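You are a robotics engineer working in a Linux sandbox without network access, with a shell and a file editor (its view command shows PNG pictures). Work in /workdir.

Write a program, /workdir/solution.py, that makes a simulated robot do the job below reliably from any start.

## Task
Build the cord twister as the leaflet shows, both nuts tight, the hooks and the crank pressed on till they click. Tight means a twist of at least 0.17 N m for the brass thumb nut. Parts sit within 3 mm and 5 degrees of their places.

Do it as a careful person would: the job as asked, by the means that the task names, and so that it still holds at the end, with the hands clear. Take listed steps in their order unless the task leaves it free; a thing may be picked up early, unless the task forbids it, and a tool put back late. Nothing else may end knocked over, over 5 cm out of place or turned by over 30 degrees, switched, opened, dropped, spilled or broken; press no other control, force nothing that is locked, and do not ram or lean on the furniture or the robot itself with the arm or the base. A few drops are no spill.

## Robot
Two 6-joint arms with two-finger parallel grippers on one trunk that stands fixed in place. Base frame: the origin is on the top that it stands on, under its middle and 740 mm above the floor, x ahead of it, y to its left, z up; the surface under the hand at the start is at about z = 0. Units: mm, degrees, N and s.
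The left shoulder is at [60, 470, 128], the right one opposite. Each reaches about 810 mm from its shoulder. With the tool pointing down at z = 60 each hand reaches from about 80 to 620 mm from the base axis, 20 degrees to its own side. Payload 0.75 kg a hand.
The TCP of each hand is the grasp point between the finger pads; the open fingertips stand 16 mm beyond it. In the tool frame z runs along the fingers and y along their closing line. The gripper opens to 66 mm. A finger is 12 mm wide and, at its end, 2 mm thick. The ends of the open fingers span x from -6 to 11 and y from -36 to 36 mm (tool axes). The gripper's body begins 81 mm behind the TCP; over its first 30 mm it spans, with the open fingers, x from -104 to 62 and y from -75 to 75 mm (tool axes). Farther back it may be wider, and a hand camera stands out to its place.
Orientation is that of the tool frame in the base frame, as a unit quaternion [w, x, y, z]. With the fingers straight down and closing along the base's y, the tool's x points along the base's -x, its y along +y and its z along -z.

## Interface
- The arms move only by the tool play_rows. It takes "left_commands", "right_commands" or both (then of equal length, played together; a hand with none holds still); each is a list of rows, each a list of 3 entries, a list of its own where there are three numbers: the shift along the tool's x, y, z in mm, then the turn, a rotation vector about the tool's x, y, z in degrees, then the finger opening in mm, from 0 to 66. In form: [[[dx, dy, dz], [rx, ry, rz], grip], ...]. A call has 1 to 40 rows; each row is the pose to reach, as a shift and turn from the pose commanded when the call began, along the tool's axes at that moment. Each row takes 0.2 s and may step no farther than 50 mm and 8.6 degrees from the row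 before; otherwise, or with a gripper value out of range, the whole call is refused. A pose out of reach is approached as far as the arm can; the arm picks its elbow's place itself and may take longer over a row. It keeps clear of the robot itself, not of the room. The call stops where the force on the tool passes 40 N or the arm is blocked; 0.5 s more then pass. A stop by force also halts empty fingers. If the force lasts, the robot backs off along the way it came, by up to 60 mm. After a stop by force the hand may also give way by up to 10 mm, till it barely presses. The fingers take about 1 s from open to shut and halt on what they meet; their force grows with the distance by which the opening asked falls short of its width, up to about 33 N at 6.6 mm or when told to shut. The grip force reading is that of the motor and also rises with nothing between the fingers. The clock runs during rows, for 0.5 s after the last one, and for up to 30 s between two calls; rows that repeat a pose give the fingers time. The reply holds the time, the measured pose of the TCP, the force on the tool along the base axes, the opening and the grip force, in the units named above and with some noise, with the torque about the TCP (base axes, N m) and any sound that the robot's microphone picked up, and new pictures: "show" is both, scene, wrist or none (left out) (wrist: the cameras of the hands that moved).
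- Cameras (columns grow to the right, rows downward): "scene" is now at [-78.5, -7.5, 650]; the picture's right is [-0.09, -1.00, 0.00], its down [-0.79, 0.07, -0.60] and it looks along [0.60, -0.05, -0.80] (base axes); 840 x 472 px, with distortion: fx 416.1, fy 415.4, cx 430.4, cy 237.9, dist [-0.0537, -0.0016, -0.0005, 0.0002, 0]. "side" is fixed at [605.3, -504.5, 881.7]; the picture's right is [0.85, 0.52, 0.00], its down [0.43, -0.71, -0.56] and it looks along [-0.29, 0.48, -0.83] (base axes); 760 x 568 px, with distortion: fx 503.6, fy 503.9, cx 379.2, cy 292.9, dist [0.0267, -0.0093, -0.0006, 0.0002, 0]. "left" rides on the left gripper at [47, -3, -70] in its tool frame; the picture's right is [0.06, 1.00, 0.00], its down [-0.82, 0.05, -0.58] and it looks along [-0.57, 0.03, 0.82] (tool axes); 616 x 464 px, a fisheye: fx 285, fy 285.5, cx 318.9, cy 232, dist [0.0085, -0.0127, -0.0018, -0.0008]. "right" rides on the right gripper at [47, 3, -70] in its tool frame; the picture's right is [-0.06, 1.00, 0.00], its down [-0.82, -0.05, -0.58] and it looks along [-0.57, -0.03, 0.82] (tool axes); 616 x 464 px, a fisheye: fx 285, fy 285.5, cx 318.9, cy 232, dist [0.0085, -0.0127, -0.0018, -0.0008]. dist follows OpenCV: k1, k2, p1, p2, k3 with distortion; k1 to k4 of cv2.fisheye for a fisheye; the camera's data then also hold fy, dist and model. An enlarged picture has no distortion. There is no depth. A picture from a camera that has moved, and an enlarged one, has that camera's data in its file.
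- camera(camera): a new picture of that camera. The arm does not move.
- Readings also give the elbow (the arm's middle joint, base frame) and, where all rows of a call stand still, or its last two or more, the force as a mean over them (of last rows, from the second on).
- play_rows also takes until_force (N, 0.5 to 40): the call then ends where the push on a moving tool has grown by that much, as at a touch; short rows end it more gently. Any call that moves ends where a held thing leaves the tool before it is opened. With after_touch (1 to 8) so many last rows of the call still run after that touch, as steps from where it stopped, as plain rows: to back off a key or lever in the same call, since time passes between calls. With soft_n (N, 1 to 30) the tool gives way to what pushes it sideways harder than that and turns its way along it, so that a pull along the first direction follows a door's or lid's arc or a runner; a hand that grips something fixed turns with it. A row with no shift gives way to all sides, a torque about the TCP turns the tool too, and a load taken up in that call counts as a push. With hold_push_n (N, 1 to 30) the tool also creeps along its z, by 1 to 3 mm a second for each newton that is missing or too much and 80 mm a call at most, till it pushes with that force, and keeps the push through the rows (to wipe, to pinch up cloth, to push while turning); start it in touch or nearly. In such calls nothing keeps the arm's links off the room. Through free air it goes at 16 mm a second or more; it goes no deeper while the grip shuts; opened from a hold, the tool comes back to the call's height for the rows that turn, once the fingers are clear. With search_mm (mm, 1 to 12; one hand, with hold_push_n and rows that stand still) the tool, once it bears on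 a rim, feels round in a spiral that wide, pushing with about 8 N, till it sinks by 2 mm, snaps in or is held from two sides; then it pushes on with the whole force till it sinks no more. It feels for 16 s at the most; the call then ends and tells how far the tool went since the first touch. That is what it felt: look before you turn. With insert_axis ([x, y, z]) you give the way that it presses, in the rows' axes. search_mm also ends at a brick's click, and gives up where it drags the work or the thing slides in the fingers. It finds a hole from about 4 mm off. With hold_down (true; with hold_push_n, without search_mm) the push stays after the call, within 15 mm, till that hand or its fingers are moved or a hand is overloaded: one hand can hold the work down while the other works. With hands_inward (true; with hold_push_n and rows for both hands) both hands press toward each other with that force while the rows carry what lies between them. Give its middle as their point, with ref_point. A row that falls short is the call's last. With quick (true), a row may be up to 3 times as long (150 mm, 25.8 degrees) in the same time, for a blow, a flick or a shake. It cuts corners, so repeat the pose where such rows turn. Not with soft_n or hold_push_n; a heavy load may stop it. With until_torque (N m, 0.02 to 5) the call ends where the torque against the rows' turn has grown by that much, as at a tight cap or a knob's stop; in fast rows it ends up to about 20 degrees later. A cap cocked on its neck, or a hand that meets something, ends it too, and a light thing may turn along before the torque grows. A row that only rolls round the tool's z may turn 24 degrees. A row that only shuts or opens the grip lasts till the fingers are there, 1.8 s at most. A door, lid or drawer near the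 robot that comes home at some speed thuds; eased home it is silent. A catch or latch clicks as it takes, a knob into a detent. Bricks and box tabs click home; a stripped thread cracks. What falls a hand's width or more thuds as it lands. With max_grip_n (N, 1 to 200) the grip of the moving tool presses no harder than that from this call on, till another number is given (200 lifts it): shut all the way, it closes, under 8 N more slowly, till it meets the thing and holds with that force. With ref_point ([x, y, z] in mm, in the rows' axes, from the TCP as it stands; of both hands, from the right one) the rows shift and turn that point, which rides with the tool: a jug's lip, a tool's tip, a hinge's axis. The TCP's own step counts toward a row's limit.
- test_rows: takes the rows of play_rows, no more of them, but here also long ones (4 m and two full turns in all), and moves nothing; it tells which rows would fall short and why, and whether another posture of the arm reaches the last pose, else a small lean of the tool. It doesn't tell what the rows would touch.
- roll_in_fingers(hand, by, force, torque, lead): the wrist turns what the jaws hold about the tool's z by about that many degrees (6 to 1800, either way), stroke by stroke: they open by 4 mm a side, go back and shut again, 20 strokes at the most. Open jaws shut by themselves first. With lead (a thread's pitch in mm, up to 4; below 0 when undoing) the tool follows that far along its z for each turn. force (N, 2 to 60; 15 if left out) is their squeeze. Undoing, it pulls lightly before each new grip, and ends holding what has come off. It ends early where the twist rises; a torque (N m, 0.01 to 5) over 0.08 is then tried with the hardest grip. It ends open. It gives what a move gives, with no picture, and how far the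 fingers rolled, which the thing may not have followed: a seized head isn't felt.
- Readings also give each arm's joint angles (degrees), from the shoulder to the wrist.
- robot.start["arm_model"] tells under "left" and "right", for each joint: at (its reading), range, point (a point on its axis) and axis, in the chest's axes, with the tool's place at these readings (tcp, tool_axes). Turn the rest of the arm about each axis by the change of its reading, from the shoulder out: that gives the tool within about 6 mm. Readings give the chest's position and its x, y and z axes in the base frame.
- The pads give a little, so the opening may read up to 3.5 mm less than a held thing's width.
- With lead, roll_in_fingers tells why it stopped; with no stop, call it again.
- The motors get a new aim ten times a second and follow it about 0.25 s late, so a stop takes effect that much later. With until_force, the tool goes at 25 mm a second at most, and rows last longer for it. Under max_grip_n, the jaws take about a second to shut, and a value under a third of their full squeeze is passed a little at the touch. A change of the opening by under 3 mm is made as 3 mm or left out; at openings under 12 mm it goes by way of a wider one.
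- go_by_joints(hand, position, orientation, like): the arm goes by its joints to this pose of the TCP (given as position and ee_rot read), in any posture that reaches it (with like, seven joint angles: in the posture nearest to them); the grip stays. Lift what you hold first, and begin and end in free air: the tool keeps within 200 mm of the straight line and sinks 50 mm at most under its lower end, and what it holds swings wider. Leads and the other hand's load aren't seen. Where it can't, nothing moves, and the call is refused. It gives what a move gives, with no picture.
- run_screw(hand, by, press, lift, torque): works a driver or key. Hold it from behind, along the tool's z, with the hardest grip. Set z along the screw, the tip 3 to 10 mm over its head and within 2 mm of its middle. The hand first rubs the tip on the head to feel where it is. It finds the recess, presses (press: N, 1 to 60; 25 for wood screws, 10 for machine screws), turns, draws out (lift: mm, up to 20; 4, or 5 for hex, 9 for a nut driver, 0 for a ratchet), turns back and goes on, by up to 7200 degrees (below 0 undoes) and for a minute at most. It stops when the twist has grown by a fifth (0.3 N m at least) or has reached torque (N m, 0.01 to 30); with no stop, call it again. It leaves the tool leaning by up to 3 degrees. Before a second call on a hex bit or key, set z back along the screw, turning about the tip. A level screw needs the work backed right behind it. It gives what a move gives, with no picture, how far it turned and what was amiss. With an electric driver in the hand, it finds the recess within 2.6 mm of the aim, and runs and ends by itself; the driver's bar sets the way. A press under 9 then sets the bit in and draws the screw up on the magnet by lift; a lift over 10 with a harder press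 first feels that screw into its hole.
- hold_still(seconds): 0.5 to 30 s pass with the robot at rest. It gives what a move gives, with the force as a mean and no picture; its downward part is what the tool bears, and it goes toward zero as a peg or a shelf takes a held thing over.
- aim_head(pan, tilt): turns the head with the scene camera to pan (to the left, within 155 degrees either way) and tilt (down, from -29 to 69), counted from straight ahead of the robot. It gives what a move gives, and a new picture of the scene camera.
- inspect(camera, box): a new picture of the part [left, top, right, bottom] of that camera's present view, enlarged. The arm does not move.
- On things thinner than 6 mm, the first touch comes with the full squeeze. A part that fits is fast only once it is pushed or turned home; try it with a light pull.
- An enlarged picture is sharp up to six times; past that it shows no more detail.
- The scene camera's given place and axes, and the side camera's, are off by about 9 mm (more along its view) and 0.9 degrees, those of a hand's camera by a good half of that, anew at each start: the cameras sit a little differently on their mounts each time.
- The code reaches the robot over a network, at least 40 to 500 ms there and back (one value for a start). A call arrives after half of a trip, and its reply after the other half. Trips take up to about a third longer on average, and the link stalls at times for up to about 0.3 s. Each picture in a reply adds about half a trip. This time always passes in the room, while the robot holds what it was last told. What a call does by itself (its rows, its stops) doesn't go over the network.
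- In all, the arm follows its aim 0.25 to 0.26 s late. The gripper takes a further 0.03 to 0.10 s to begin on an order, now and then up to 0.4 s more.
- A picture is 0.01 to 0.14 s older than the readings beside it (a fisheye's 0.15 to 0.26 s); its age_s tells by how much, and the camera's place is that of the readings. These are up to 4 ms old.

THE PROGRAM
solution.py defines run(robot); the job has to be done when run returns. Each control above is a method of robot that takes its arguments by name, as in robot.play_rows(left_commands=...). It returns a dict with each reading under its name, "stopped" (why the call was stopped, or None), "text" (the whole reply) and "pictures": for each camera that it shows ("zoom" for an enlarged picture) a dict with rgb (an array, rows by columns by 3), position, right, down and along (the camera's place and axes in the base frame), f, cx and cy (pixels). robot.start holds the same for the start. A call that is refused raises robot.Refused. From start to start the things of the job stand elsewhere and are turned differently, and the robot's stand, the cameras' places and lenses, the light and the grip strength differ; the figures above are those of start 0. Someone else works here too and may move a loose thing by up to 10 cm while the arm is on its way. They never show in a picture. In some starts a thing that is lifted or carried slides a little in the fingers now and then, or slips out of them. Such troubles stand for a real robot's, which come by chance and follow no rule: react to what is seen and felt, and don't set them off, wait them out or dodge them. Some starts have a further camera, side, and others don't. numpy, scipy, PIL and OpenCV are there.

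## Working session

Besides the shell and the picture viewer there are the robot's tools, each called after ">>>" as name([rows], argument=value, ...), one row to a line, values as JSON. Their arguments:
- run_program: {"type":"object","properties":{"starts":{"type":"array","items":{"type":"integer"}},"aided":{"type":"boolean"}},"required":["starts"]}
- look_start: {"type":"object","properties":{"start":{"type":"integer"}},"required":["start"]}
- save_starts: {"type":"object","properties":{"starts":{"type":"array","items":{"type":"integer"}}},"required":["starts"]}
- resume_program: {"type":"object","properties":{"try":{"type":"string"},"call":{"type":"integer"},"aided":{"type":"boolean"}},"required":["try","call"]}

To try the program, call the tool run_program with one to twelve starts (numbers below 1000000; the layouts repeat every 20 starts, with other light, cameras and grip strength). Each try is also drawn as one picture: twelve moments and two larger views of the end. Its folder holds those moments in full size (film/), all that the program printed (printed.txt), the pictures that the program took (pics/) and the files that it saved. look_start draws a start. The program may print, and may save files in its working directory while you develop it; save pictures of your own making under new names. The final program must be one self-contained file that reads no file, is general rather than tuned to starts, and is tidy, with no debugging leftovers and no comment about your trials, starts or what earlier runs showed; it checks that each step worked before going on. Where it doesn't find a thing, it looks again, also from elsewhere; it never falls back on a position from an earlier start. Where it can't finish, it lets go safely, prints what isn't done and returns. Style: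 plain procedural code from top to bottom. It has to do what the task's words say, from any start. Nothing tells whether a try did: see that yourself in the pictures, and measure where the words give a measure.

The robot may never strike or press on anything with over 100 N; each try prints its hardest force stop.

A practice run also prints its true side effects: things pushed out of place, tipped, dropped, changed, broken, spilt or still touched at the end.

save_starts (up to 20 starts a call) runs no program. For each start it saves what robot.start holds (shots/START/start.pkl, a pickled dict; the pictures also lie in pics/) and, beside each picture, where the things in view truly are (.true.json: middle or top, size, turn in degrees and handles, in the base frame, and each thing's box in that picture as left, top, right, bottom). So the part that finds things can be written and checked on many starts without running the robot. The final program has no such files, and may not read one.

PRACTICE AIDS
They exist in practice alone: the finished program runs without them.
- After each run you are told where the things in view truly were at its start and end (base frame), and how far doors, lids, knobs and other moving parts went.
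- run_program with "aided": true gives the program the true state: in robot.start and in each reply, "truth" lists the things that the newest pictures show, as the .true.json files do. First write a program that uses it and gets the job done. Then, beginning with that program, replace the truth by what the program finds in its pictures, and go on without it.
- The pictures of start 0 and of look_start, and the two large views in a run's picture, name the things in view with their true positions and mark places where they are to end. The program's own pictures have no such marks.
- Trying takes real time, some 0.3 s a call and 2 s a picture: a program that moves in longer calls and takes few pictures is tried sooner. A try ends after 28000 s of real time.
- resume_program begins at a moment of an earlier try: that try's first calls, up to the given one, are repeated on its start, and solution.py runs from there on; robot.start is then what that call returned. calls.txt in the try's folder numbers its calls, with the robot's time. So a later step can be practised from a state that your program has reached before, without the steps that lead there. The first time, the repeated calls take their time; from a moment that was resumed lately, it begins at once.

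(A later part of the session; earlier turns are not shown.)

```bash
cd /workdir && cat src/20_arm.py src/25_moves.py src/27_room.py
```

```text
# ---------------------------------------------------------------- arms

JOINTS = [0, 1, 3, 4, 5, 6]
JOINT_LOW = np.array([-170, -95, 22, -170, 12, -168.0])
JOINT_HIGH = np.array([170, 67, 165, 170, 120, 168.0])
SHOULDER, ROLL = np.eye(6)[[1, 5]]
DITHER = np.array([0.75, 1.5, -1.2, 0.9, 1.2, 0.9])
WRIST_DITHER = np.array([0, 0, 0, 0.7, 0.9, 0.7])


def make_arm(robot, side):
    """An arm's chain at zero joint angles, its calibration and what it was last told.
    The last joint is counted about the tool's z, so that it screws in on either arm."""
    model = robot.start["arm_model"][side]
    chest, axes = np.array(robot.start["chest position"]), unit(np.array(model["axis"])[JOINTS])
    senses = np.r_[np.ones(5), np.sign(axes[5] @ model["tool_axes"][2])]
    arm = SimpleNamespace(robot=robot, side=side, sign=1 if side == "left" else -1, opening=66.0,
                          points=np.array(model["point"])[JOINTS] + chest, axes=axes * senses[:, None], senses=senses,
                          home=pose(model["tcp"] + chest, orthonormal(model["tool_axes"])),
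                          offsets=np.zeros(6), tips=pose((3.5, 0, 14.5)), white=np.ones(3), load=None, parked=False,
                          clicked=False)
    frames = joint_frames(arm, -np.array(model["at"])[JOINTS] * senses)
    arm.points = np.array([apply(T, p) for T, p in zip(frames, arm.points)])
    arm.axes = np.array([T[:3, :3] @ a for T, a in zip(frames, arm.axes)])
    arm.home = frames[-1] @ arm.home
    take_reading(arm, robot.start)
    arm.aim = arm.q.copy()
    arm.mount = arm.given_mount = inv(forward(arm, arm.q)) @ given_camera_pose(robot.start["pictures"][side])
    return arm


def joint_frames(arm, q):
    frames, T = [], np.eye(4)
    for point, axis, angle in zip(arm.points, arm.axes, q):
        R = rot(axis * angle)
        T = T @ pose(point - R @ point, R)
        frames.append(T)
    return frames


def forward(arm, q):
    return joint_frames(arm, q)[-1] @ arm.home


def inverse(arm, T):
    """Joint angles for a tool pose, elbow up and wrist unflipped; stretched if it is too far."""
    shoulder, elbow, wrist = arm.points[[1, 2, 4]]
    goal = apply(T @ inv(arm.home), wrist) - shoulder
    a, b = norm(elbow - shoulder), norm(wrist - elbow)
    q = np.zeros(6)
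    q[0] = angle_about(arm.axes[0], np.cross(arm.axes[1], EZ), goal)
    bend = np.degrees(np.arccos(np.clip((goal @ goal - a * a - b * b) / (2 * a * b), -1, 1)))
    q[2] = bend - angle_about(arm.axes[2], elbow - shoulder, wrist - elbow)
    frames = joint_frames(arm, q)
    q[1] = angle_about(frames[0][:3, :3] @ arm.axes[1], apply(frames[2], wrist) - shoulder, goal)
    basis = orthonormal([arm.axes[3], arm.axes[4], np.cross(arm.axes[3], arm.axes[4])])
    rest = joint_frames(arm, q)[2][:3, :3].T @ T[:3, :3] @ arm.home[:3, :3].T
    q[3:] = Rotation.from_matrix(basis.T @ rest @ basis).as_euler("XYX", degrees=True)
    q[5] *= np.sign(arm.axes[3] @ arm.axes[5])
    return q


def take_reading(arm, reply):
    """Joint angles that best agree with both the joint readings and the tool's read pose."""
    w, x, y, z = reply[arm.side + "_ee_rot"]
    read = pose(reply[arm.side + "_position"], Rotation.from_quat([x, y, z, w]).as_matrix())
    q = np.array(reply[arm.side + "_joint angles"])[JOINTS] * arm.senses
    back = inv(forward(arm, q))
    jacobian = np.array([untwist(back @ forward(arm, q + 0.01 * step)) / 0.01 for step in np.eye(6)]).T
    weight = np.repeat([1 / 0.08, 1 / 0.05], 3)
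    arm.q = q + np.linalg.lstsq(np.vstack([jacobian * weight[:, None], np.eye(6) / 0.035]),
                                np.r_[untwist(back @ read) * weight, np.zeros(6)], rcond=None)[0]
    arm.width = reply[arm.side + "_grip_width"]
    arm.force = np.array(reply[arm.side + "_ft_force"])
    arm.clicked |= "snap" in reply["text"]
    arm.reply = reply


def hand_pose(arm, q=None):
    """True pose of the hand: the tool's axes, with the origin midway between the fingertips."""
    return forward(arm, (arm.q if q is None else q) + arm.offsets) @ arm.tips


def joints_for(arm, H):
    return inverse(arm, H @ inv(arm.tips)) - arm.offsets


def joint_margin(arm, H):
    """Degrees that the joints have to spare at this hand pose; below zero it is out of reach."""
    q = joints_for(arm, H)
    return min((q - JOINT_LOW).min(), (JOINT_HIGH - q).min())


def send(arm, steps, aim, **options):
    """One call of rows that ends at a joint aim. False if it was stopped or fell short."""
    rows = [[step[:3].tolist(), step[3:].tolist(), float(arm.opening)] for step in steps]
    take_reading(arm, arm.robot.play_rows(**{arm.side + "_commands": rows}, **options))
    stopped = arm.reply["stopped"] or "out of reach" in arm.reply["text"] or np.abs(aim - arm.q).max() > 8
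    arm.aim = arm.q.copy() if stopped or "hold_push_n" in options else np.array(aim)
    return not stopped


def play(arm, aims, **options):
    """Send the arm through these joint aims, a row each. False if it was stopped on the way."""
    while len(aims):
        back = inv(forward(arm, arm.aim))
        count = min(40, len(aims))
        while count > 1 and np.abs(np.array(aims[:count]) - arm.aim).sum(1).max() > 170:
            count -= 1
        if not send(arm, [untwist(back @ forward(arm, q)) for q in aims[:count]], aims[count - 1], **options):
            return False
        aims = aims[count:]
    return True


def eased(count):
    """Fractions of a way that start and end gently."""
    ramp = np.minimum(np.minimum(np.arange(count) + 1, np.arange(count)[::-1] + 1), 3)
    return np.cumsum(ramp) / ramp.sum()


def reach_for(arm, q, point):
    """These joint angles with the first three changed so that the fingertips are at a point."""
    q = np.array(q)
    for _ in range(3):
        frames = joint_frames(arm, q + arm.offsets)
        tips = (frames[-1] @ arm.home @ arm.tips)[:3, 3]
        slopes = np.radians([np.cross(T[:3, :3] @ axis, tips - apply(T, on_axis))
                             for T, axis, on_axis in zip(frames[:3], arm.axes, arm.points)]).T
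        bend = max(np.linalg.solve(slopes, point - tips)[2], min(0, JOINT_LOW[2] - q[2]))
        q[:3] += np.r_[np.linalg.lstsq(slopes[:, :2], point - tips - bend * slopes[:, 2], rcond=None)[0], bend]
    return q


def line(arm, q0, q1, step=40.0):
    """Joint aims from q0 to q1: the fingertips keep to a straight line and the wrist turns evenly."""
    p0, p1 = hand_pose(arm, q0)[:3, 3], hand_pose(arm, q1)[:3, 3]
    count = int(max(norm(p1 - p0) / step, np.abs(q1 - q0).max() / 6)) + 1
    while True:
        aims = [reach_for(arm, q0 + s * (q1 - q0), p0 + s * (p1 - p0)) for s in eased(count + 2 * (count > 1))]
        tools = [forward(arm, q) for q in [q0] + aims]
        steps = np.array([untwist(inv(A) @ B) for A, B in zip(tools, tools[1:])])
        if norm(steps[:, :3], axis=1).max() < 45 and norm(steps[:, 3:], axis=1).max() < 7.5 or count > 150:
            return aims
        count += 1 + count // 8


def at_height(arm, q, height):
    """These joint angles with the shoulder alone turned so that the hand is at a height."""
    q = np.array(q)
    for _ in range(3):
        here = hand_pose(arm, q)[2, 3]
        q += SHOULDER * (height - here) / (hand_pose(arm, q + SHOULDER)[2, 3] - here)
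    return q


def raised(arm, q, height):
    """Joint angles for the hand lifted to a height: straight up where the arm can, else by its shoulder."""
    H = hand_pose(arm, q)
    if H[2, 3] >= height:
        return q
    H = shifted(H, EZ * (height - H[2, 3]))
    straight = joint_margin(arm, H) > 0 and np.abs(joints_for(arm, H) - q)[3:].max() < 40
    return joints_for(arm, H) if straight else at_height(arm, q, height)


# ---------------------------------------------------------------- moves

def rest(arm):
    take_reading(arm, arm.robot.hold_still(seconds=0.5))


def set_opening(arm, opening, rows=3, **options):
    arm.opening = min(opening, 66.0)
    play(arm, [arm.aim] * rows, **options)


def close_fingers(arm, force=200):
    set_opening(arm, 0.0, 2, max_grip_n=force)


def holding(arm):
    return arm.load is not None and abs(arm.width - arm.load.kind.width) < 3


def lift(arm, by):
    """False if the hand is held down."""
    height = hand_pose(arm)[2, 3] + by
    play(arm, line(arm, arm.aim, raised(arm, arm.aim, height), 12))
    return hand_pose(arm)[2, 3] > height - 0.8 * by


def roll(arm, angle, step, **options):
    """Turn the last joint alone. False if that was stopped."""
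    steps = np.linspace(0, angle * ROLL, min(40, int(abs(angle) / step) + 1) + 1)[1:]
    return send(arm, steps, arm.aim + steps[-1], **options)


def wobble(arm, centre, size, rows):
    """Friction leaves each joint somewhere near its aim; a dying wobble shakes it loose."""
    swings = [centre + size * (1 - i / rows) * (-1) ** i for i in range(rows)]
    return play(arm, line(arm, arm.aim, centre, 12) + swings + [centre])


def misses(arm, q, H, points):
    """How far lowering the shoulder alone would leave the hand from H: its points sideways, then its turn."""
    landing = hand_pose(arm, at_height(arm, q, H[2, 3]))
    sideways = (apply(landing, points) - apply(H, points))[:, :2]
    return np.r_[sideways.ravel(), 0.4 * rotvec(landing[:3, :3] @ H[:3, :3].T)]


def lined_up(arm, H, points, tolerance):
    miss = misses(arm, arm.q, H, points)
    return norm(miss[:-3].reshape(-1, 2), axis=1).max() < tolerance and norm(miss[-3:]) < 1.2 * tolerance


def line_up(arm, H, gap, tolerance, points=((0, 0, 0),)):
    """Hover a gap above H, so that lowering the shoulder alone brings the hand's points onto it."""
    hover, trim = at_height(arm, joints_for(arm, H), H[2, 3] + gap), None
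    for _ in range(14):
        if trim is None:
            if not wobble(arm, hover, DITHER, 20):
                return False
            arm.aim = arm.aim + 0.7 * (arm.q - arm.aim)
        elif not wobble(arm, arm.aim + np.r_[0, 0, 0, 0.75 * trim], WRIST_DITHER, 8):
            return False
        if lined_up(arm, H, points, tolerance):
            break
        miss = misses(arm, arm.q, H, points)
        slopes = np.array([misses(arm, arm.q + step, H, points) - miss for step in np.eye(6)[3:]]).T
        trim = np.linalg.lstsq(slopes, -miss, rcond=None)[0]
        if norm(miss + slopes @ trim) > 0.5 or norm(trim) > 3 or hand_pose(arm)[2, 3] < H[2, 3] + gap - 6:
            trim = None
    return True


def lower(arm, height, slack=2.0):
    """Lower the hand to a height by the shoulder alone, then stop pushing. False if something is in the way."""
    stuck = 0.5
    for _ in range(3):
        before = hand_pose(arm)[2, 3]
        if before < height + slack:
            break
        goal = arm.aim + at_height(arm, arm.q, height) - arm.q + stuck * SHOULDER
        if not play(arm, list(np.linspace(arm.aim, goal, int((before - height) / 3) + 2)[1:])):
            break
        stuck = 0.0
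        if hand_pose(arm)[2, 3] > before - 0.5 and arm.aim[1] - arm.q[1] > 1.5:
            break
    play(arm, [arm.aim + SHOULDER * (arm.q - arm.aim - 0.2)])
    return hand_pose(arm)[2, 3] < height + slack + 1.5


def press(arm, force, rows=10, **options):
    """Creep straight down till the hand pushes with a force."""
    axis = -forward(arm, arm.q + arm.offsets)[2, :3]
    return play(arm, [arm.aim] * rows, hold_push_n=force, insert_axis=axis.tolist(), **options)


# ---------------------------------------------------------------- room for the hand

TRUNK = (18, 0, 55, 900)
BOARD_HEIGHT, LOOSE_HEIGHT = 8.0, 29.0
TRAVEL_HEIGHT = 135.0
WALL = -575.0  # the right arm's stand reaches this far, and the wall may be just behind it
UPPER_ARM = box((-40, 40), (-35, 35), (320,))


def hull(kind):
    return [cylinder(radius, 0, top, x, y) for x, y, radius, top in kind.columns]


def obstacles(job):
    """Upright cylinders (x, y, radius, top) round the trunk and what has been built so far."""
    columns = [TRUNK]
    if job.bed is not None:
        for listed, T in [(BED_COLUMNS, np.eye(4))] + [(kind.columns, T) for kind, T in job.built]:
            columns += [(*apply(job.bed @ T, [x, y, 0])[:2], radius, T[2, 3] + top) for x, y, radius, top in listed]
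    return np.array(columns, float)


def elbow_room(arm, q):
    return apply(joint_frames(arm, q[:2])[1], arm.points[1] + UPPER_ARM)[:, 1].min() - WALL


def clearance(job, arm, q, opening, columns, load=()):
    """The arm's distance from the columns, the leaflet that leans behind the work, the boards and the wall."""
    finger = FINGER_POINTS + [0, opening / 2, 0]
    x, y, z = apply(hand_pose(arm, q), np.vstack([HAND_BODY, finger, finger * [1, -1, 1], *load])).T
    beside = np.hypot(x[:, None] - columns[:, 0], y[:, None] - columns[:, 1]) - columns[:, 2]
    leaflet = np.max([0.9 * (job.depth + 0.45 * z - x), np.abs(y) - 340, z - 280], 0)
    return min(np.maximum(beside, z[:, None] - columns[:, 3]).min(), leaflet.min(),
               z[:len(HAND_BODY)].min() - BOARD_HEIGHT, y.min() - WALL, elbow_room(arm, q))


def pose_cost(job, arm, H, opening, columns):
    """How awkward a hand pose is; infinite where it is out of reach, touches something or leaves no way up."""
    q = joints_for(arm, H)
    margin = min((q - JOINT_LOW).min(), (JOINT_HIGH - q).min())
    room = clearance(job, arm, q, opening, columns) if margin > 0 else -1
    if room < 0 or elbow_room(arm, q) < 140 and elbow_room(arm, raised(arm, q, TRAVEL_HEIGHT)) < 0:
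        return np.inf
    tightness = max(0, 5 - room, LOOSE_HEIGHT - apply(H, HAND_BODY)[:, 2].min())
    return 0.4 * max(0, 12 - margin) + 2 * tightness + (abs(q[3]) + abs(q[5])) / 70


def route(job, arm, H, extra, near, far):
    """Joint aims up, across between two depths and down to a hand pose, after the room that they leave."""
    columns, goal = obstacles(job), joints_for(arm, H)
    load = [] if arm.load is None else [apply(arm.load.held, p) for p in hull(arm.load.kind)]
    hang = max([0] + [-(p @ H[2, :3]).min() for p in load])
    height = max(STUD_TOP, columns[1:, 3].max(initial=0)) + hang + 28 + extra
    ends = [raised(arm, q, height) for q in (arm.aim, goal)]
    drawn = [reach_for(arm, q, np.clip(hand_pose(arm, q)[:3, 3], [near, -900, 0], [far, 900, 900])) for q in ends]
    stops = [arm.aim, ends[0], *drawn, ends[1], goal]
    legs = [line(arm, a, b) if np.abs(a - b).max() > 0.01 else [] for a, b in zip(stops, stops[1:])]
    return min([12] + [clearance(job, arm, q, arm.width, columns, load) for q in sum(legs[1:4], [])]), sum(legs, [])


def move_over(job, arm, H):
    """Go to a hand pose; where the direct way is tight or blocked, by a higher one over the middle of the table."""
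    ways, loaded = [(0, 0, 900), (45, 0, 900), (0, 330, 390), (45, 330, 390), (100, 300, 300)], holding(arm)
    for _ in range(2):
        routes = []
        while len(routes) < len(ways) and all(room < 12 for room, _ in routes):
            routes.append(route(job, arm, H, *ways[len(routes)]))
        best = np.argmax([room for room, _ in routes])
        if play(arm, routes[best][1]):
            return True
        if loaded and not holding(arm):
            break
        del ways[best]
    return False


def park(job, arm):
    arm.parked = arm.parked or move_over(job, arm, pose((290, arm.sign * 450, 200), downward(180)))
    return arm.parked


def travel(job, arm, H):
    """Go to a hand pose with the other arm out of the way."""
    arm.parked = False
    return park(job, job.arms[arm is job.arms[0]]) and move_over(job, arm, H)


def camera_at(arm, target, distance, yaw, pitch, lean):
    """The hand pose that shows a target in the clear part of the picture, above the fingers."""
    R = downward(yaw, pitch) @ rot(EX * lean)
    eye = (inv(arm.tips) @ arm.mount)[:3, 3]
    return pose(target - R @ (eye + distance * rot(-10 * EY) @ EZ), R)


def look_at(job, arm, target, distance, yaw=None, pitch=0.0, lean=0.0):
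    """Take a picture of a target, from as near the wanted side as the arm gets; None if it cannot."""
    if yaw is None:
        yaw = heading(arm.points[1] - target)
    columns, options = obstacles(job) + [0, 0, 20, 8], []
    for turn in (0, -30, 30, -60, 60, -90, 90):
        for more in (0, 10, -10, 20, 30, 40):
            for farther in (0, 40):
                H = camera_at(arm, np.array(target, float), distance + farther, yaw + turn, pitch + more, lean)
                cost = pose_cost(job, arm, shifted(H, -12 * EZ), arm.width, columns)
                options.append((cost + abs(turn) / 20 + abs(more) / 5 + farther / 8, H))
    cost, H = min(options, key=lambda option: option[0])
    return look(arm) if np.isfinite(cost) and travel(job, arm, H) else None
```

```bash
cd /workdir && cat src/30_cam.py src/35_track.py src/37_maps.py
```

```text
# ---------------------------------------------------------------- pictures

def given_camera_pose(picture):
    return pose(picture["position"], orthonormal([picture[k] for k in ("right", "down", "along")]))


def pixels(lens, points):
    """Pixels of points given in the camera's frame."""
    x, y, z = np.moveaxis(points @ lens.get("turn", np.eye(3)), -1, 0)
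    if lens.get("model") == "fisheye":
        radius = np.hypot(x, y) + 1e-9
        angle = np.arctan2(radius, z)
        scale = angle * np.polyval(np.r_[lens["dist"][::-1], 1], np.minimum(angle ** 2, 2.2)) / radius
    else:
        scale = 1 / np.maximum(z, 1e-3)
    return np.stack([lens["cx"] + lens["f"] * x * scale, lens["cy"] + lens.get("fy", lens["f"]) * y * scale], -1)


def rays(lens, uv):
    """Unit rays of pixels, in the camera's frame."""
    xy = (np.asarray(uv, float) - [lens["cx"], lens["cy"]]) / [lens["f"], lens.get("fy", lens["f"])]
    radius = norm(xy, axis=-1, keepdims=True) + 1e-9
    angle = np.arctan(radius)
    if lens.get("model") == "fisheye":
        for _ in range(6):
            angle = radius / np.polyval(np.r_[lens["dist"][::-1], 1], np.minimum(angle ** 2, 2.2))
    return np.concatenate([xy * np.sin(angle) / radius, np.cos(angle)], -1) @ lens.get("turn", np.eye(3)).T


def sample(image, uv):
    uv = np.asarray(uv, np.float32)
    grid = uv if uv.ndim == 3 else uv[:, None]
    values = cv2.remap(image, grid[..., 0], grid[..., 1], cv2.INTER_LINEAR, borderMode=cv2.BORDER_REPLICATE)
    return values if uv.ndim == 3 else values[:, 0]



def make_view(arm, picture):
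    rgb = cv2.GaussianBlur(picture["rgb"].astype(np.float32), (0, 0), 0.6) / 255
    return SimpleNamespace(arm=arm, lens=picture, rgb=rgb, q=arm.q.copy(), width=arm.width, channels={}, mask=None)


def look(arm):
    """A picture from the hand's camera, once the arm has come to rest."""
    rest(arm)
    return make_view(arm, arm.robot.camera(camera=arm.side)["pictures"][arm.side])


def enlarged(view, picture):
    """An enlarged picture as a view of its own, at half size, in the frame of the view that it is from."""
    turn = given_camera_pose(view.lens)[:3, :3].T @ given_camera_pose(picture)[:3, :3]
    lens = dict(f=picture["f"] / 2, cx=picture["cx"] / 2 - 0.25, cy=picture["cy"] / 2 - 0.25, turn=turn)
    rgb = cv2.resize(picture["rgb"].astype(np.float32) / 255, None, fx=0.5, fy=0.5, interpolation=cv2.INTER_AREA)
    grid = np.stack(np.meshgrid(np.arange(rgb.shape[1]), np.arange(rgb.shape[0])), -1)
    mask = sample(free_mask(view), pixels(view.lens, rays(lens, grid)))
    mask = cv2.erode(mask, np.ones((5, 5)), borderValue=0)
    return SimpleNamespace(arm=view.arm, lens=lens, rgb=rgb, q=view.q, channels={}, mask=mask)


def zoom(view, point, size):
    """A closer view of what lies within size / 2 of a point; the arm must not have moved since the view."""
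    local = apply(inv(camera_pose(view)), point)
    half = np.clip(size / 2 / norm(local) * view.lens["f"], 55, 200)
    height, width = view.rgb.shape[:2]
    u, v = np.clip(pixels(view.lens, local), half, [width - 1 - half, height - 1 - half])
    reply = view.arm.robot.inspect(camera=view.arm.side, box=[int(u - half), int(v - half), int(u + half), int(v + half)])
    return enlarged(view, reply["pictures"]["zoom"])


def camera_pose(view):
    return forward(view.arm, view.q + view.arm.offsets) @ view.arm.mount


def ramp(value, none, full):
    return np.clip((value - none) / (full - none), 0, 1)


def channel(view, name):
    """How much each pixel looks like a material; an edge of it is a step of about one."""
    if name not in view.channels:
        r, g, b = np.moveaxis(view.rgb / view.arm.white, -1, 0)
        warm, yellow = np.log((r + 0.03) / (g + 0.03)), np.log((g + 0.03) / (b + 0.03))
        formula = {
            "any": lambda: view.rgb / 0.35,
            "dark": lambda: -np.minimum(view.rgb.max(2), 0.65) / 0.4,
            "light": lambda: view.rgb[..., 1] / 0.2,
            "bed": lambda: (b - 2 * r) / 0.55,
            "steel": lambda: (view.rgb[..., 0] - 0.6 * view.rgb[..., 2]) / 0.2,
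            "orange": lambda: (r - 0.8 * g - 0.9 * b) / 0.4,
            "red": lambda: (r - 1.6 * g) / 0.5,
            "blue paint": lambda: ramp((b - r) / (r + g + b + 0.15), 0.01, 0.11),
            "orange paint": lambda: ramp(warm, 0.3, 0.48) * ramp(yellow, 0.1, 0.3),
            "red paint": lambda: ramp(warm, 0.6, 0.9) * ramp(yellow, 0.4, 0.2),
            "white paint": lambda: ramp(np.abs(warm + yellow), 0.35, 0.2) * ramp(g, 0.4, 0.6),
            "black paint": lambda: ramp(np.abs(warm + yellow + 0.05), 0.3, 0.2) * ramp(r / np.percentile(r, 85), 0.66, 0.45),
            "brass": lambda: ramp(yellow - 1.2 * warm, 0.25, 0.5) * ramp(warm, -0.3, -0.15)}
        view.channels[name] = formula[name]().astype(np.float32)
    return view.channels[name]


def free_mask(view):
    """Pixels that show the room: neither the fingers nor the rim of the lens."""
    if view.mask is None:
        mask = np.zeros(view.rgb.shape[:2], np.uint8)
        cv2.circle(mask, (round(view.lens["cx"]), round(view.lens["cy"])), 300, 1, -1)
        for side in (1, -1):
            corners = apply(view.arm.fingers.pose, (FINGER + [0, view.width / 2, 0]) * [1, side, 1])
            border = np.vstack([np.linspace(a, b, 8) for a, b in zip(corners, np.roll(corners, -1, 0))])
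            cv2.fillPoly(mask, [pixels(view.lens, border).round().astype(np.int32)], 0)
        view.mask = cv2.erode(mask, np.ones((5, 5)), borderValue=0)
    return view.mask


def outline(pieces, covers, blockers, eye, spacing):
    """Points on the outline of a union of convex pieces as seen from eye, and its direction there.
    Covers hide what lies behind them, blockers also what is seen just beside them."""
    facing = turn_onto(unit(unit(np.vstack(pieces) - eye).mean(0)), EZ)

    def flat(points):
        local = (points - eye) @ facing.T
        return local[:, :2] / np.maximum(local[:, 2:], 1.0)

    hulls = [p[cv2.convexHull(flat(p).astype(np.float32), returnPoints=False)[:, 0]] for p in pieces + covers + blockers]
    margins = [0.001] * len(pieces) + [0.003] * len(covers) + [0.008] * len(blockers)
    points, tangents, owners = [], [], []
    for index, hull in enumerate(hulls[:len(pieces)]):
        edges = np.roll(hull, -1, 0) - hull
        ends = np.cumsum(norm(edges, axis=1))
        along = np.arange(spacing / 2, ends[-1], spacing)
        edge = np.searchsorted(ends, along)
        points.append(hull[edge] + edges[edge] - unit(edges[edge]) * (ends[edge] - along)[:, None])
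        tangents.append(unit(edges[edge]))
        owners.append(np.full(len(edge), index))
    points, tangents, owners = np.vstack(points), np.vstack(tangents), np.concatenate(owners)
    seen, where = np.ones(len(points), bool), flat(points)
    for index, hull in enumerate(hulls):
        corners = flat(hull)
        outward = unit((np.roll(corners, -1, 0) - corners)[:, ::-1] * [1, -1])
        distance = (where @ outward.T - (corners * outward).sum(1)).max(1)
        seen &= (owners == index) | (distance > margins[index])
    return points[seen], tangents[seen]


def find_edges(image, uv, normals, reach):
    """How far along each normal the picture steps down most, and by how much."""
    steps = np.arange(-reach - 2, reach + 2.1, 0.5)
    line = uv[:, None] + normals[:, None] * steps[:, None]
    across = normals[:, None, ::-1] * [1, -1]
    profile = sum(sample(image, line + k * across) for k in (-0.8, 0, 0.8)) / 3
    drop, steps = profile[:, :-4] - profile[:, 4:], steps[2:-2]
    drop = norm(drop, axis=2) if drop.ndim == 3 else drop
    best = np.clip((drop * np.exp(-0.35 * (steps / reach) ** 2)).argmax(1), 1, len(steps) - 2)
    before, peak, after = (drop[np.arange(len(uv)), best + k] for k in (-1, 0, 1))
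    return steps[best] + 0.5 * np.clip(0.5 * (before - after) / np.minimum(before - 2 * peak + after, -1e-6), -1, 1), peak


def project_edges(view, T, points, tangents):
    """Pixels and outward normals of outline points, for a pose T in the camera's frame."""
    uv = pixels(view.lens, apply(T, points))
    along = unit(pixels(view.lens, apply(T, points + 0.05 * tangents)) - uv)
    return uv, along[:, ::-1] * [1, -1]


def fit_edges(view, edges_of, guess, spread, reaches, mask=None):
    """Refine a pose in the camera's frame till the edges that edges_of(pose) gives lie on the picture's."""
    T, prior = guess, inv(spread) if np.ndim(spread) == 2 else np.diag(1 / np.square(spread))
    magnification = view.lens["f"] / 285
    for reach in np.array(reaches) * magnification:
        found = []
        for points, tangents, name in edges_of(T):
            uv, normals = project_edges(view, T, points, tangents)
            free = np.ones(len(uv), bool) if mask is None or not len(uv) else sample(mask, uv) > 0
            if free.any():
                points, uv, normals = points[free], uv[free], normals[free]
                shift, strength = find_edges(channel(view, name), uv, normals, reach)
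                found.append((points, uv + normals * shift[:, None], normals, strength, np.full(len(uv), name)))
        if not found:
            return SimpleNamespace(pose=guess, information=np.zeros((6, 6)), support=0.0, count=0, score=0.0, layers={})
        points, targets, normals, strength, names = (np.concatenate(column) for column in zip(*found))
        for _ in range(4):
            errors = [((pixels(view.lens, apply(T @ twist(step), points)) - targets) * normals).sum(1)
                      for step in np.vstack([np.zeros(6), np.eye(6) * 0.01])]
            error, jacobian = errors[0], (np.array(errors[1:]) - errors[0]).T / 0.01
            scale = max(reach / 4, 0.5)
            weight = np.clip(strength / 0.2 - 0.4, 0, 1) / (1 + (error / scale) ** 2) / (2 * scale) ** 2
            information = jacobian.T @ (jacobian * weight[:, None])
            T = T @ twist(-np.linalg.solve(information + prior,
                                           jacobian.T @ (error * weight) + prior @ untwist(inv(guess) @ T)))
        support = (np.abs(error) < max(1.0, 0.7 * magnification)) & (strength > 0.12)
    return SimpleNamespace(pose=T, information=information, support=support.mean(), count=int(support.sum()),
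                           score=(support * ramp(strength, 0, 0.35) - 0.3).sum(),
                           layers={name: support[names == name].mean() for name in set(names)})


def spread_about(T, frame, spread):
    """Covariance of a pose T that may be off by `spread` along and about the axes of another frame."""
    link = inv(T) @ frame
    slopes = np.array([untwist(link @ twist(0.01 * step) @ inv(link)) / 0.01 for step in np.eye(6)]).T
    return slopes @ np.diag(np.square(spread)) @ slopes.T


def track(view, shape, guess, spread, reaches, blockers=()):
    """Fit a shape's pose in the base frame to a view. Blockers are pieces in the base frame."""
    camera = camera_pose(view)

    def edges_of(T):
        eye = inv(T)[:3, 3]
        covers, hiding, edges = [], [apply(inv(camera @ T), p) for p in blockers], []
        for pieces, name in shape[::-1]:
            facing = 1 if pieces[0][0, 2] >= shape[0][0][0][:, 2].mean() else -1
            if np.ptp(pieces[0][:, 2]) == 0 and facing * unit(eye - pieces[0][0])[2] < 0.25:
                continue
            if name:
                edges.append((*outline(pieces, covers, hiding, eye, norm(eye) * 3 / view.lens["f"]), name))
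            (covers if name else hiding).extend(pieces)
        return edges

    fit = fit_edges(view, edges_of, inv(camera) @ guess, spread, reaches, free_mask(view))
    fit.in_camera, fit.pose = fit.pose, camera @ fit.pose
    return fit


# ---------------------------------------------------------------- the table seen from above

def level_grid(low, high, height, cell):
    """Points of a level rectangle; rows run along x."""
    xs, ys = np.meshgrid(np.arange(low[0], high[0], cell), np.arange(low[1], high[1], cell), indexing="ij")
    return np.stack([xs, ys, np.full(xs.shape, height)], -1)


def from_above(view, name, grid):
    """A channel at the points of a grid, and how sharply the view shows each of them (0: not at all)."""
    camera = camera_pose(view)
    local = apply(inv(camera), grid)
    uv = pixels(view.lens, local)
    sharpness = (sample(free_mask(view), uv) > 0) * (camera[2, 3] / norm(local, axis=-1)) ** 3 * 300 / camera[2, 3]
    return sample(channel(view, name), uv), sharpness


def covered(view, pieces, grid):
    """The points of a grid that the view shows in line with any of these pieces."""
    back, mask = inv(camera_pose(view)), np.zeros(view.rgb.shape[:2], np.uint8)
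    for piece in pieces:
        cv2.fillConvexPoly(mask, cv2.convexHull(pixels(view.lens, apply(back, piece)).astype(np.int32)), 1)
    return sample(mask, pixels(view.lens, apply(back, grid)))


def clutter(view, grid):
    """How clearly the view shows the edge of something at each point of a grid."""
    colours = cv2.GaussianBlur(from_above(view, "any", grid)[0], (0, 0), 1.0)
    return ramp(norm(np.gradient(colours, axis=(0, 1)), axis=(0, 3)), 0.03, 0.1)


def correlate(image, kernel):
    return cv2.filter2D(image.astype(np.float32), -1, kernel.astype(np.float32), borderType=cv2.BORDER_CONSTANT)


def annulus(inner, outer, cell):
    """A kernel that takes the mean over a ring, and the angles of its cells."""
    x, y = np.meshgrid(*[np.arange(-(outer // cell) - 1, outer // cell + 2) * cell] * 2, indexing="ij")
    inside = ramp(np.hypot(x, y), outer + cell / 2, outer - cell / 2) * ramp(np.hypot(x, y), inner - cell / 2, inner + cell / 2)
    return inside / inside.sum(), np.arctan2(y, x)


def likeness(view, kind, grid):
    """How much each point of a grid looks like the middle of a part: a spot of its colour, or a ring of teeth."""
    cell = grid[1, 0, 0] - grid[0, 0, 0]
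    paint, sharpness = from_above(view, kind.paint, grid)
    spot = correlate(paint * (sharpness > 0), annulus(-1, kind.spot, cell)[0])
    if kind is not WHITE_GEAR:
        return spot - 1.5 * correlate(paint, annulus(kind.spot + 8, kind.spot + 14, cell)[0])
    colours = from_above(view, "any", grid)[0]
    band, angles = annulus(12.8, 17, cell)
    waves = sum(correlate(colours, band * wave(12 * angles)) ** 2 for wave in (np.cos, np.sin)).sum(2)
    variance = (correlate(colours ** 2, band) - correlate(colours, band) ** 2).sum(2)
    whole = correlate(sharpness > 0, band) > 0.97
    return whole * ramp(spot, 0.3, 0.7) * np.sqrt(5 * waves / (np.abs(variance) + 0.01))


def match_flat(view, shape, grid):
    """The level pose at which a flat shape's edges best lie on the view's, and the share of them that do."""
    cell = grid[1, 0, 0] - grid[0, 0, 0]
    colours, sharpness = from_above(view, "any", grid)
    dx, dy = np.gradient(cv2.GaussianBlur(colours, (0, 0), 1.0), axis=(0, 1))
    direction = ((dx + 1j * dy) ** 2).sum(2) / ((dx ** 2 + dy ** 2).sum(2) + 0.003)
    direction *= cv2.erode(sharpness, np.ones((5, 5))) > 0
    edges = [outline(pieces, [], [], EZ * 5000, 1.0) for pieces, name in shape if name]
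    points, tangents = ((np.vstack(column)[:, :2] @ [1, 1j]) for column in zip(*edges))
    half = int(np.abs(points).max() / cell) + 2
    best = (-np.inf, None)
    for yaw in range(0, 360, 3):
        turn, kernel = np.exp(1j * np.radians(yaw)), np.zeros((2 * half + 1, 2 * half + 1), complex)
        cells = np.round(points * turn / cell) + half * (1 + 1j)
        np.add.at(kernel, (cells.real.astype(int), cells.imag.astype(int)), -(tangents * turn) ** 2 / len(points))
        score = correlate(direction.real, kernel.real) + correlate(direction.imag, kernel.imag)
        where = np.unravel_index(score.argmax(), score.shape)
        best = max(best, (score[where], flat_pose(*grid[where][:2], 0, yaw)), key=lambda option: option[0])
    return best[1], best[0]


def match_area(evidence, grid, pieces, yaws):
    """The level pose at which pieces best cover the evidence (+1 for, -1 against), and the share covered."""
    cell = grid[1, 0, 0] - grid[0, 0, 0]
    half = int(max(norm(p[:, :2], axis=1).max() for p in pieces) / cell) + 4
    best = (-np.inf, None)
    for yaw in yaws:
        inside = np.zeros((2 * half + 1, 2 * half + 1), np.uint8)
        for piece in pieces:
            corners = (piece @ rot(EZ * yaw).T)[:, 1::-1] / cell + half
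            cv2.fillConvexPoly(inside, cv2.convexHull(corners.round().astype(np.int32)), 1)
        kernel = 2.0 * inside - cv2.dilate(inside, np.ones((7, 7)))
        score = correlate(evidence, kernel) / np.abs(kernel).sum()
        where = np.unravel_index(score.argmax(), score.shape)
        if score[where] > best[0]:
            best = (score[where], flat_pose(*grid[where][:2], 0, yaw))
    return best[1], best[0]
```

```bash
cd /workdir && cat src/40_calib.py src/45_find.py
```

```text
# ---------------------------------------------------------------- calibration

FINGER_NOISE = (0.3, 0.3, 0.6, 0.3, 0.3, 0.3)
CALIBRATION_VIEWS = [(0, 0, 0, 190), (-80, 10, -15, 200), (80, 10, 15, 200), (0, 40, 0, 220), (-140, -20, 0, 220), (140, -20, 0, 220)]


def measure_white(arm, view):
    """The camera's colour cast, from the bright and nearly grey table."""
    colours = view.rgb[::4, ::4].reshape(-1, 3)
    grey = colours[(colours.min(1) > 0.45) & (colours.max(1) < 0.96) & (colours.min(1) > 0.75 * colours.max(1))]
    arm.white = np.median(grey / grey.mean(1, keepdims=True), 0) if len(grey) > 200 else np.ones(3)


def sight_fingers(arm, views):
    """Where the fingertips are in the camera's frame. They are what stays dark in every view."""
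    view = SimpleNamespace(arm=arm, lens=views[0].lens, channels={}, rgb=np.max([v.rgb for v in views], 0))
    points, tangents = [], []
    for side in (1, -1):
        for (a, b), way in zip((FINGER_EDGES + [0, views[0].width / 2, 0]) * [1, side, 1], (-1, -1, 1)):
            points.append(np.linspace(a, b, 14)[2:-2])
            tangents.append(np.tile(unit(b - a) * side * way, (10, 1)))
    points, tangents, nominal = np.vstack(points), np.vstack(tangents), inv(arm.given_mount) @ arm.tips
    shifts = np.stack(np.meshgrid(np.arange(-15, 16, 1.5), np.arange(-15, 16, 1.5), np.arange(-21, 22, 3)), -1)
    shifts = shifts.reshape(-1, 1, 3)
    normals = project_edges(view, nominal, points, tangents)[1]
    uv, dark = pixels(view.lens, apply(nominal, points + shifts)), channel(view, "dark")
    score = (sample(dark, uv - 3 * normals) - sample(dark, uv + 3 * normals)).sum(1)
    return fit_edges(view, lambda T: [(points, tangents, "dark")], nominal @ pose(shifts[score.argmax(), 0]),
                     (4, 4, 4, 0.5, 0.5, 0.5), (6, 4, 3, 2, 2))


def whitener(information, noise):
    """Scales a pose error to unit variance, given a fit's information and the model's own noise."""
    return np.linalg.cholesky(inv(inv(information + 1e-6 * np.eye(6)) + np.diag(np.square(noise)))).T


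def level(T):
    return flat_pose(T[0, 3], T[1, 3], 0, heading(T[:, 0]))


def solve_calibration(job):
    """Joint offsets, camera mounts and bed poses that explain all sightings; gives each sighting's misfit."""
    weights = [whitener(s.fit.information, (0.3, 0.3, 0.3, 0.12, 0.12, 0.12)) for s in job.sightings]
    finger_weights = [whitener(arm.fingers.information, FINGER_NOISE) for arm in job.arms]
    spread = np.r_[([3.0] * 6 + [6.0] * 3 + [0.5] * 3) * 2, [100, 100, 30] * len(job.beds)]
    beds = list(job.beds)

    def errors(x):
        for arm, values in zip(job.arms, x[:24].reshape(2, 12)):
            arm.offsets, arm.mount = values[:6], arm.given_mount @ twist(values[6:])
        job.beds = [bed @ flat_pose(dx, dy, 0, turn) for bed, (dx, dy, turn) in zip(beds, x[24:].reshape(-1, 3))]
        seen = [w @ untwist(inv(camera_pose(s) @ s.fit.in_camera) @ job.beds[s.place])
                for w, s in zip(weights, job.sightings)]
        tips = [w @ untwist(inv(arm.mount @ arm.fingers.pose) @ arm.tips) for w, arm in zip(finger_weights, job.arms)]
        return np.r_[np.ravel(seen) / (1 + np.ravel(seen) ** 2 / 16) ** 0.25, np.ravel(tips), x / spread]

    start = np.concatenate([np.r_[arm.offsets, untwist(inv(arm.given_mount) @ arm.mount)] for arm in job.arms])
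    result = least_squares(errors, np.r_[start, np.zeros(3 * len(beds))], ftol=1e-4)
    misfit = errors(result.x)[:6 * len(weights)]
    job.bed = job.beds[-1]
    return norm(misfit.reshape(-1, 6), axis=1)


def add_sighting(job, view, fit):
    """Take a sighting of the bed into the calibration. One that does not fit means the bed has moved."""
    sighting = SimpleNamespace(arm=view.arm, q=view.q, fit=fit, place=len(job.beds) - 1)
    job.sightings.append(sighting)
    if not job.beds or solve_calibration(job)[-1] > 11:
        job.beds.append(level(camera_pose(view) @ fit.in_camera))
        sighting.place += 1
        solve_calibration(job)


def bed_shape(job):
    """The bed's shape, with the parts that have been built on it hiding some of its edges."""
    return BED + [([apply(T, piece) for piece in hull(kind)], None) for kind, T in job.built]


def find_bed(job, view):
    """Search a view for the bed. While it is bare, the pattern of washers tells which end is which."""
    grid = level_grid((20, -330), (620, 330), 15, 4)
    blue, sharpness = from_above(view, "blue paint", grid)
    guess, share = match_area((2 * blue - 1) * (sharpness > 0), grid, [SLAB], range(0, 180, 5))
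    if share < 0.1:
        return None
    rough = track(view, BED[:1], guess, (20, 20, 20, 4, 4, 8), (20, 14, 9, 5, 3))
    fits = [track(view, bed_shape(job), rough.pose @ flat_pose(0, 0, 0, yaw), (3, 3, 8, 3, 3, 2), (4, 3, 2, 2))
            for yaw in (0, 180)]
    marks = [fit.pose[:3, 0] @ job.bed[:3, 0] if job.built else fit.layers.get("steel", 0) for fit in fits]
    fit = fits[np.argmax(marks)]
    return fit if fit.support > 0.6 and fit.count > 150 and np.ptp(marks) > 0.25 else None


def calibrate(job):
    """Find the fingers in each hand's camera, then the arms' and cameras' errors from views of the bed."""
    views = []
    for arm in job.arms:
        for x, y, z, yaw in ((270, 60, 260, 180), (300, 120, 230, 125), (240, 110, 230, 235)):
            travel(job, arm, pose((x, y * arm.sign, z), downward(yaw)))
            views.append(look(arm))
        measure_white(arm, views[-3])
        arm.fingers = sight_fingers(arm, views[-3:])
        arm.mount = arm.tips @ inv(arm.fingers.pose)
    for view in views:
        sight_bed(job, view)
    for arm in job.arms[::-1]:
        if job.bed is None and not seek_bed(job, arm):
            return False
        for turn, pitch, lean, distance in CALIBRATION_VIEWS:
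            target = job.bed[:3, 3] + EZ * WASHER_TOP
            sight_bed(job, look_at(job, arm, target, distance, heading(arm.points[1] - target) + turn, pitch, lean))
    return all(sum(s.arm is arm for s in job.sightings) >= 4 for arm in job.arms)


def sight_bed(job, view):
    fit = view and find_bed(job, view)
    if fit:
        add_sighting(job, view, fit)
        job.depth = max(job.depth, apply(job.bed, SLAB)[:, 0].max() + 15)
    return bool(fit)


def seek_bed(job, arm):
    targets = [(330, 0, 15), (200, 100 * arm.sign, 15), (450, 100 * arm.sign, 15), (330, -100 * arm.sign, 15)]
    return any(sight_bed(job, look_at(job, arm, target, 330)) for target in targets)


def follow_bed(job, view, blockers=()):
    """The bed's pose as this view shows it, which also cancels the camera's own error; None if it has moved away."""
    fit = track(view, bed_shape(job), job.bed, (2, 2, 1, 0.3, 0.3, 1), (6, 4, 3, 2), blockers)
    if fit.support < 0.5:
        return None
    job.bed = level(fit.pose)
    return fit.pose


# ---------------------------------------------------------------- finding parts

SURVEY = [(330, 300), (140, 150), (430, 400), (330, 30), (470, 170), (250, 430)]
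STANDS = [(18, 0, 110), (60, 470, 125), (60, -470, 125)]
LOOSE_SPREAD = (3, 3, 3, 12, 12, 12)
PLATE_SPREAD = (4, 4, 4, 3, 3, 3)


def best_fit(view, kind, starts, pivot, spread, blockers=()):
    """The best fit of a part from several guesses and from nudges of the best; spread is about a frame on the part."""
    def fit(T, reaches):
        return track(view, kind.shape, T, spread_about(T, T @ pivot, spread), reaches, blockers)

    nudges = [pivot @ twist(way * step) @ inv(pivot) for step in np.diag(spread) if step.max() > 2 for way in (1.2, -1.2)]
    best = max((fit(T, (7, 5, 3, 2, 1.5, 1)) for T in starts), key=lambda f: f.score)
    for _ in range(3):
        rival = max((fit(best.pose @ nudge, (4, 3, 2, 1.5, 1, 1)) for nudge in nudges), key=lambda f: f.score)
        if rival.score < best.score + 1:
            break
        best = rival
    return best


def closer(view, kind, point):
    return view if kind is PLATE else zoom(view, point, kind.size)


def litter(view, kind, T):
    """Points round a part at which the view shows other things: pegs, rims and its neighbours."""
    middle = apply(T, kind.middle)
    grid = level_grid(middle - 45, middle + 45, middle[2] - 2, 0.5)
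    colours, sharpness = from_above(view, "any", grid)
    own = covered(view, [apply(T, piece) for piece in hull(kind)], grid) | (sharpness == 0)
    free = (cv2.dilate(own, np.ones((7, 7))) == 0)[..., None] * np.ones(3)
    fine, coarse = (cv2.GaussianBlur(np.log(colours + 0.2) * free, (0, 0), blur) / (cv2.GaussianBlur(free, (0, 0), blur) + 1e-6)
                    for blur in (1, 2.5))
    return grid[norm((fine - coarse) * free, axis=2) > 0.07]


def laid_level(view, kind, fit):
    """One view hardly tells the slope of a part on its side; it lies level unless that fits much worse."""
    frame = pose(apply(fit.pose, kind.middle), rot(EZ * heading(fit.pose[:, 2])))
    if angle_between(fit.pose[:3, 2], frame[:3, 0]) > 15:
        return fit.pose
    T = pose(frame[:3, 3], turn_onto(fit.pose[:3, 2], frame[:3, 0])) @ pose(-frame[:3, 3]) @ fit.pose
    rival = track(view, kind.shape, T, spread_about(T, frame, (3, 3, 3, 6, 0.2, 6)), (7, 5, 3, 2, 1.5, 1))
    return rival.pose if rival.score > 0.72 * fit.score else fit.pose


def fit_part(job, view, kind, *groups):
    """The pose of a part that lies free, from groups of guesses along one line of sight; None if it isn't there."""
    view, fits = closer(view, kind, apply(groups[0][0], kind.middle)), []
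    pieces = [apply(job.bed @ T, piece) for other, T in job.built for piece in hull(other)]
    for starts in groups:
        blockers = [piece for piece in pieces if piece[:, 2].max() > apply(starts[0], kind.middle)[2] + 3]
        fits.append(best_fit(view, kind, starts, pose(kind.middle), PLATE_SPREAD if kind is PLATE else LOOSE_SPREAD, blockers))
    fit = max(fits, key=lambda f: f.score)
    if fit.support < 0.55 or fit.count < 40:
        return None
    job.depth = max(job.depth, apply(fit.pose, kind.middle)[0] + 15)
    job.litter = litter(view, kind, fit.pose)
    return laid_level(view, kind, fit)


def off_table(grid):
    return np.any([grid[..., 1] < WALL + 25] + [norm(grid[..., :2] - [x, y], axis=2) < radius for x, y, radius in STANDS], 0)


def suspects(job, view, kind, centre, reach, least):
    """Guesses at the loose parts of a kind that a view shows round a centre, the likeliest first."""
    low, high = np.array(centre[:2]) - reach, np.array(centre[:2]) + reach
    if kind is PLATE:
        T, score = match_flat(view, kind.shape, level_grid(low - 100, high + 100, 20, 3))
        return [shifted(T, 14 * EZ)] if score > least + 0.1 else []
    grid = level_grid(low, high, 13, 1.25)
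    built = [apply(job.bed @ T, piece) for other, T in job.built if other.paint == kind.paint for piece in hull(other)]
    score = likeness(view, kind, grid) * (from_above(view, kind.paint, grid)[1] > 0.35)
    score[off_table(grid) | (covered(view, built, grid) > 0)] = 0
    guesses = []
    while score.max() > least and len(guesses) < 4:
        point = grid[np.unravel_index(score.argmax(), score.shape)]
        guesses.append(pose(point - kind.middle))
        score[norm(grid - point, axis=2) < kind.spot + 12] = 0
    return guesses


def on_bed(job, point):
    return np.all(np.abs(apply(inv(job.bed), point)[:2]) < SLAB.max(0)[:2] + 8)


def close_view(job, arm, kind, point, turn=0):
    return look_at(job, arm, point, 260 if kind is PLATE else 150, heading(arm.points[1] - point) + turn, 5)


def examine(job, arm, kind, guess, turn):
    """Look closely at a suspect and try every way in which the part may lie there."""
    point = apply(guess, kind.middle)
    view = close_view(job, arm, kind, point, turn)
    guesses = view and suspects(job, view, kind, point, 65, 0.2)
    if not guesses:
        return None
    guess = min(guesses[:2], key=lambda T: norm(apply(T, kind.middle) - point))
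    eye, point = camera_pose(view)[:3, 3], apply(guess, kind.middle)
    points = [eye + (point - eye) * (eye[2] - z) / (eye[2] - point[2]) for z in [point[2]] + [28, 40, 52] * int(on_bed(job, point))]
    T = fit_part(job, view, kind, *([pose(p, guess[:3, :3] @ R) @ pose(-np.array(kind.middle)) for R in kind.rests] for p in points))
    return recheck(job, arm, kind, T) if T is not None and on_bed(job, T[:3, 3]) else T


def recheck(job, arm, kind, T):
    """The pose of a part that should be near T, or None. On the bed, it has gone along wherever that has."""
    local, riding = inv(job.bed) @ T, on_bed(job, T[:3, 3])
    for turn in (0, 60, -60):
        view = close_view(job, arm, kind, apply(T, kind.middle), turn)
        if view and riding:
            if follow_bed(job, view, [apply(T, piece) for piece in hull(kind)]) is None:
                view = seek_bed(job, arm) and close_view(job, arm, kind, apply(job.bed @ local, kind.middle), turn)
        found = fit_part(job, view, kind, [job.bed @ local, T] if riding else [T]) if view else None
        if found is not None:
            return found


def find(job, kind, first_arm, hint=None):
    """The pose of a loose part: round the hint if there is one, then all over the table, ever less choosily."""
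    arms = sorted(job.arms, key=lambda arm: arm is not first_arm)
    places = [(arm, (x, y * arm.sign, 12)) for arm in arms for x, y in SURVEY]
    if hint is not None:
        places.insert(0, (job.arms[int(hint[1] < 0)], (*hint[:2], 12)))
    for least, turn in ((0.4, 0), (0.2, 60), (0.2, -60)):
        tried = []
        for arm, target in places:
            view = look_at(job, arm, target, 330, 180 + turn / 2)
            guesses = suspects(job, view, kind, target, 260, least) if view else []
            for guess in sorted(guesses, key=lambda T: hint is not None and norm(T[:2, 3] - hint[:2])):
                if all(norm(guess[:2, 3] - point) > 15 for point in tried):
                    tried.append(guess[:2, 3])
                    T = examine(job, arm, kind, guess, turn)
                    if T is not None:
                        return T
```

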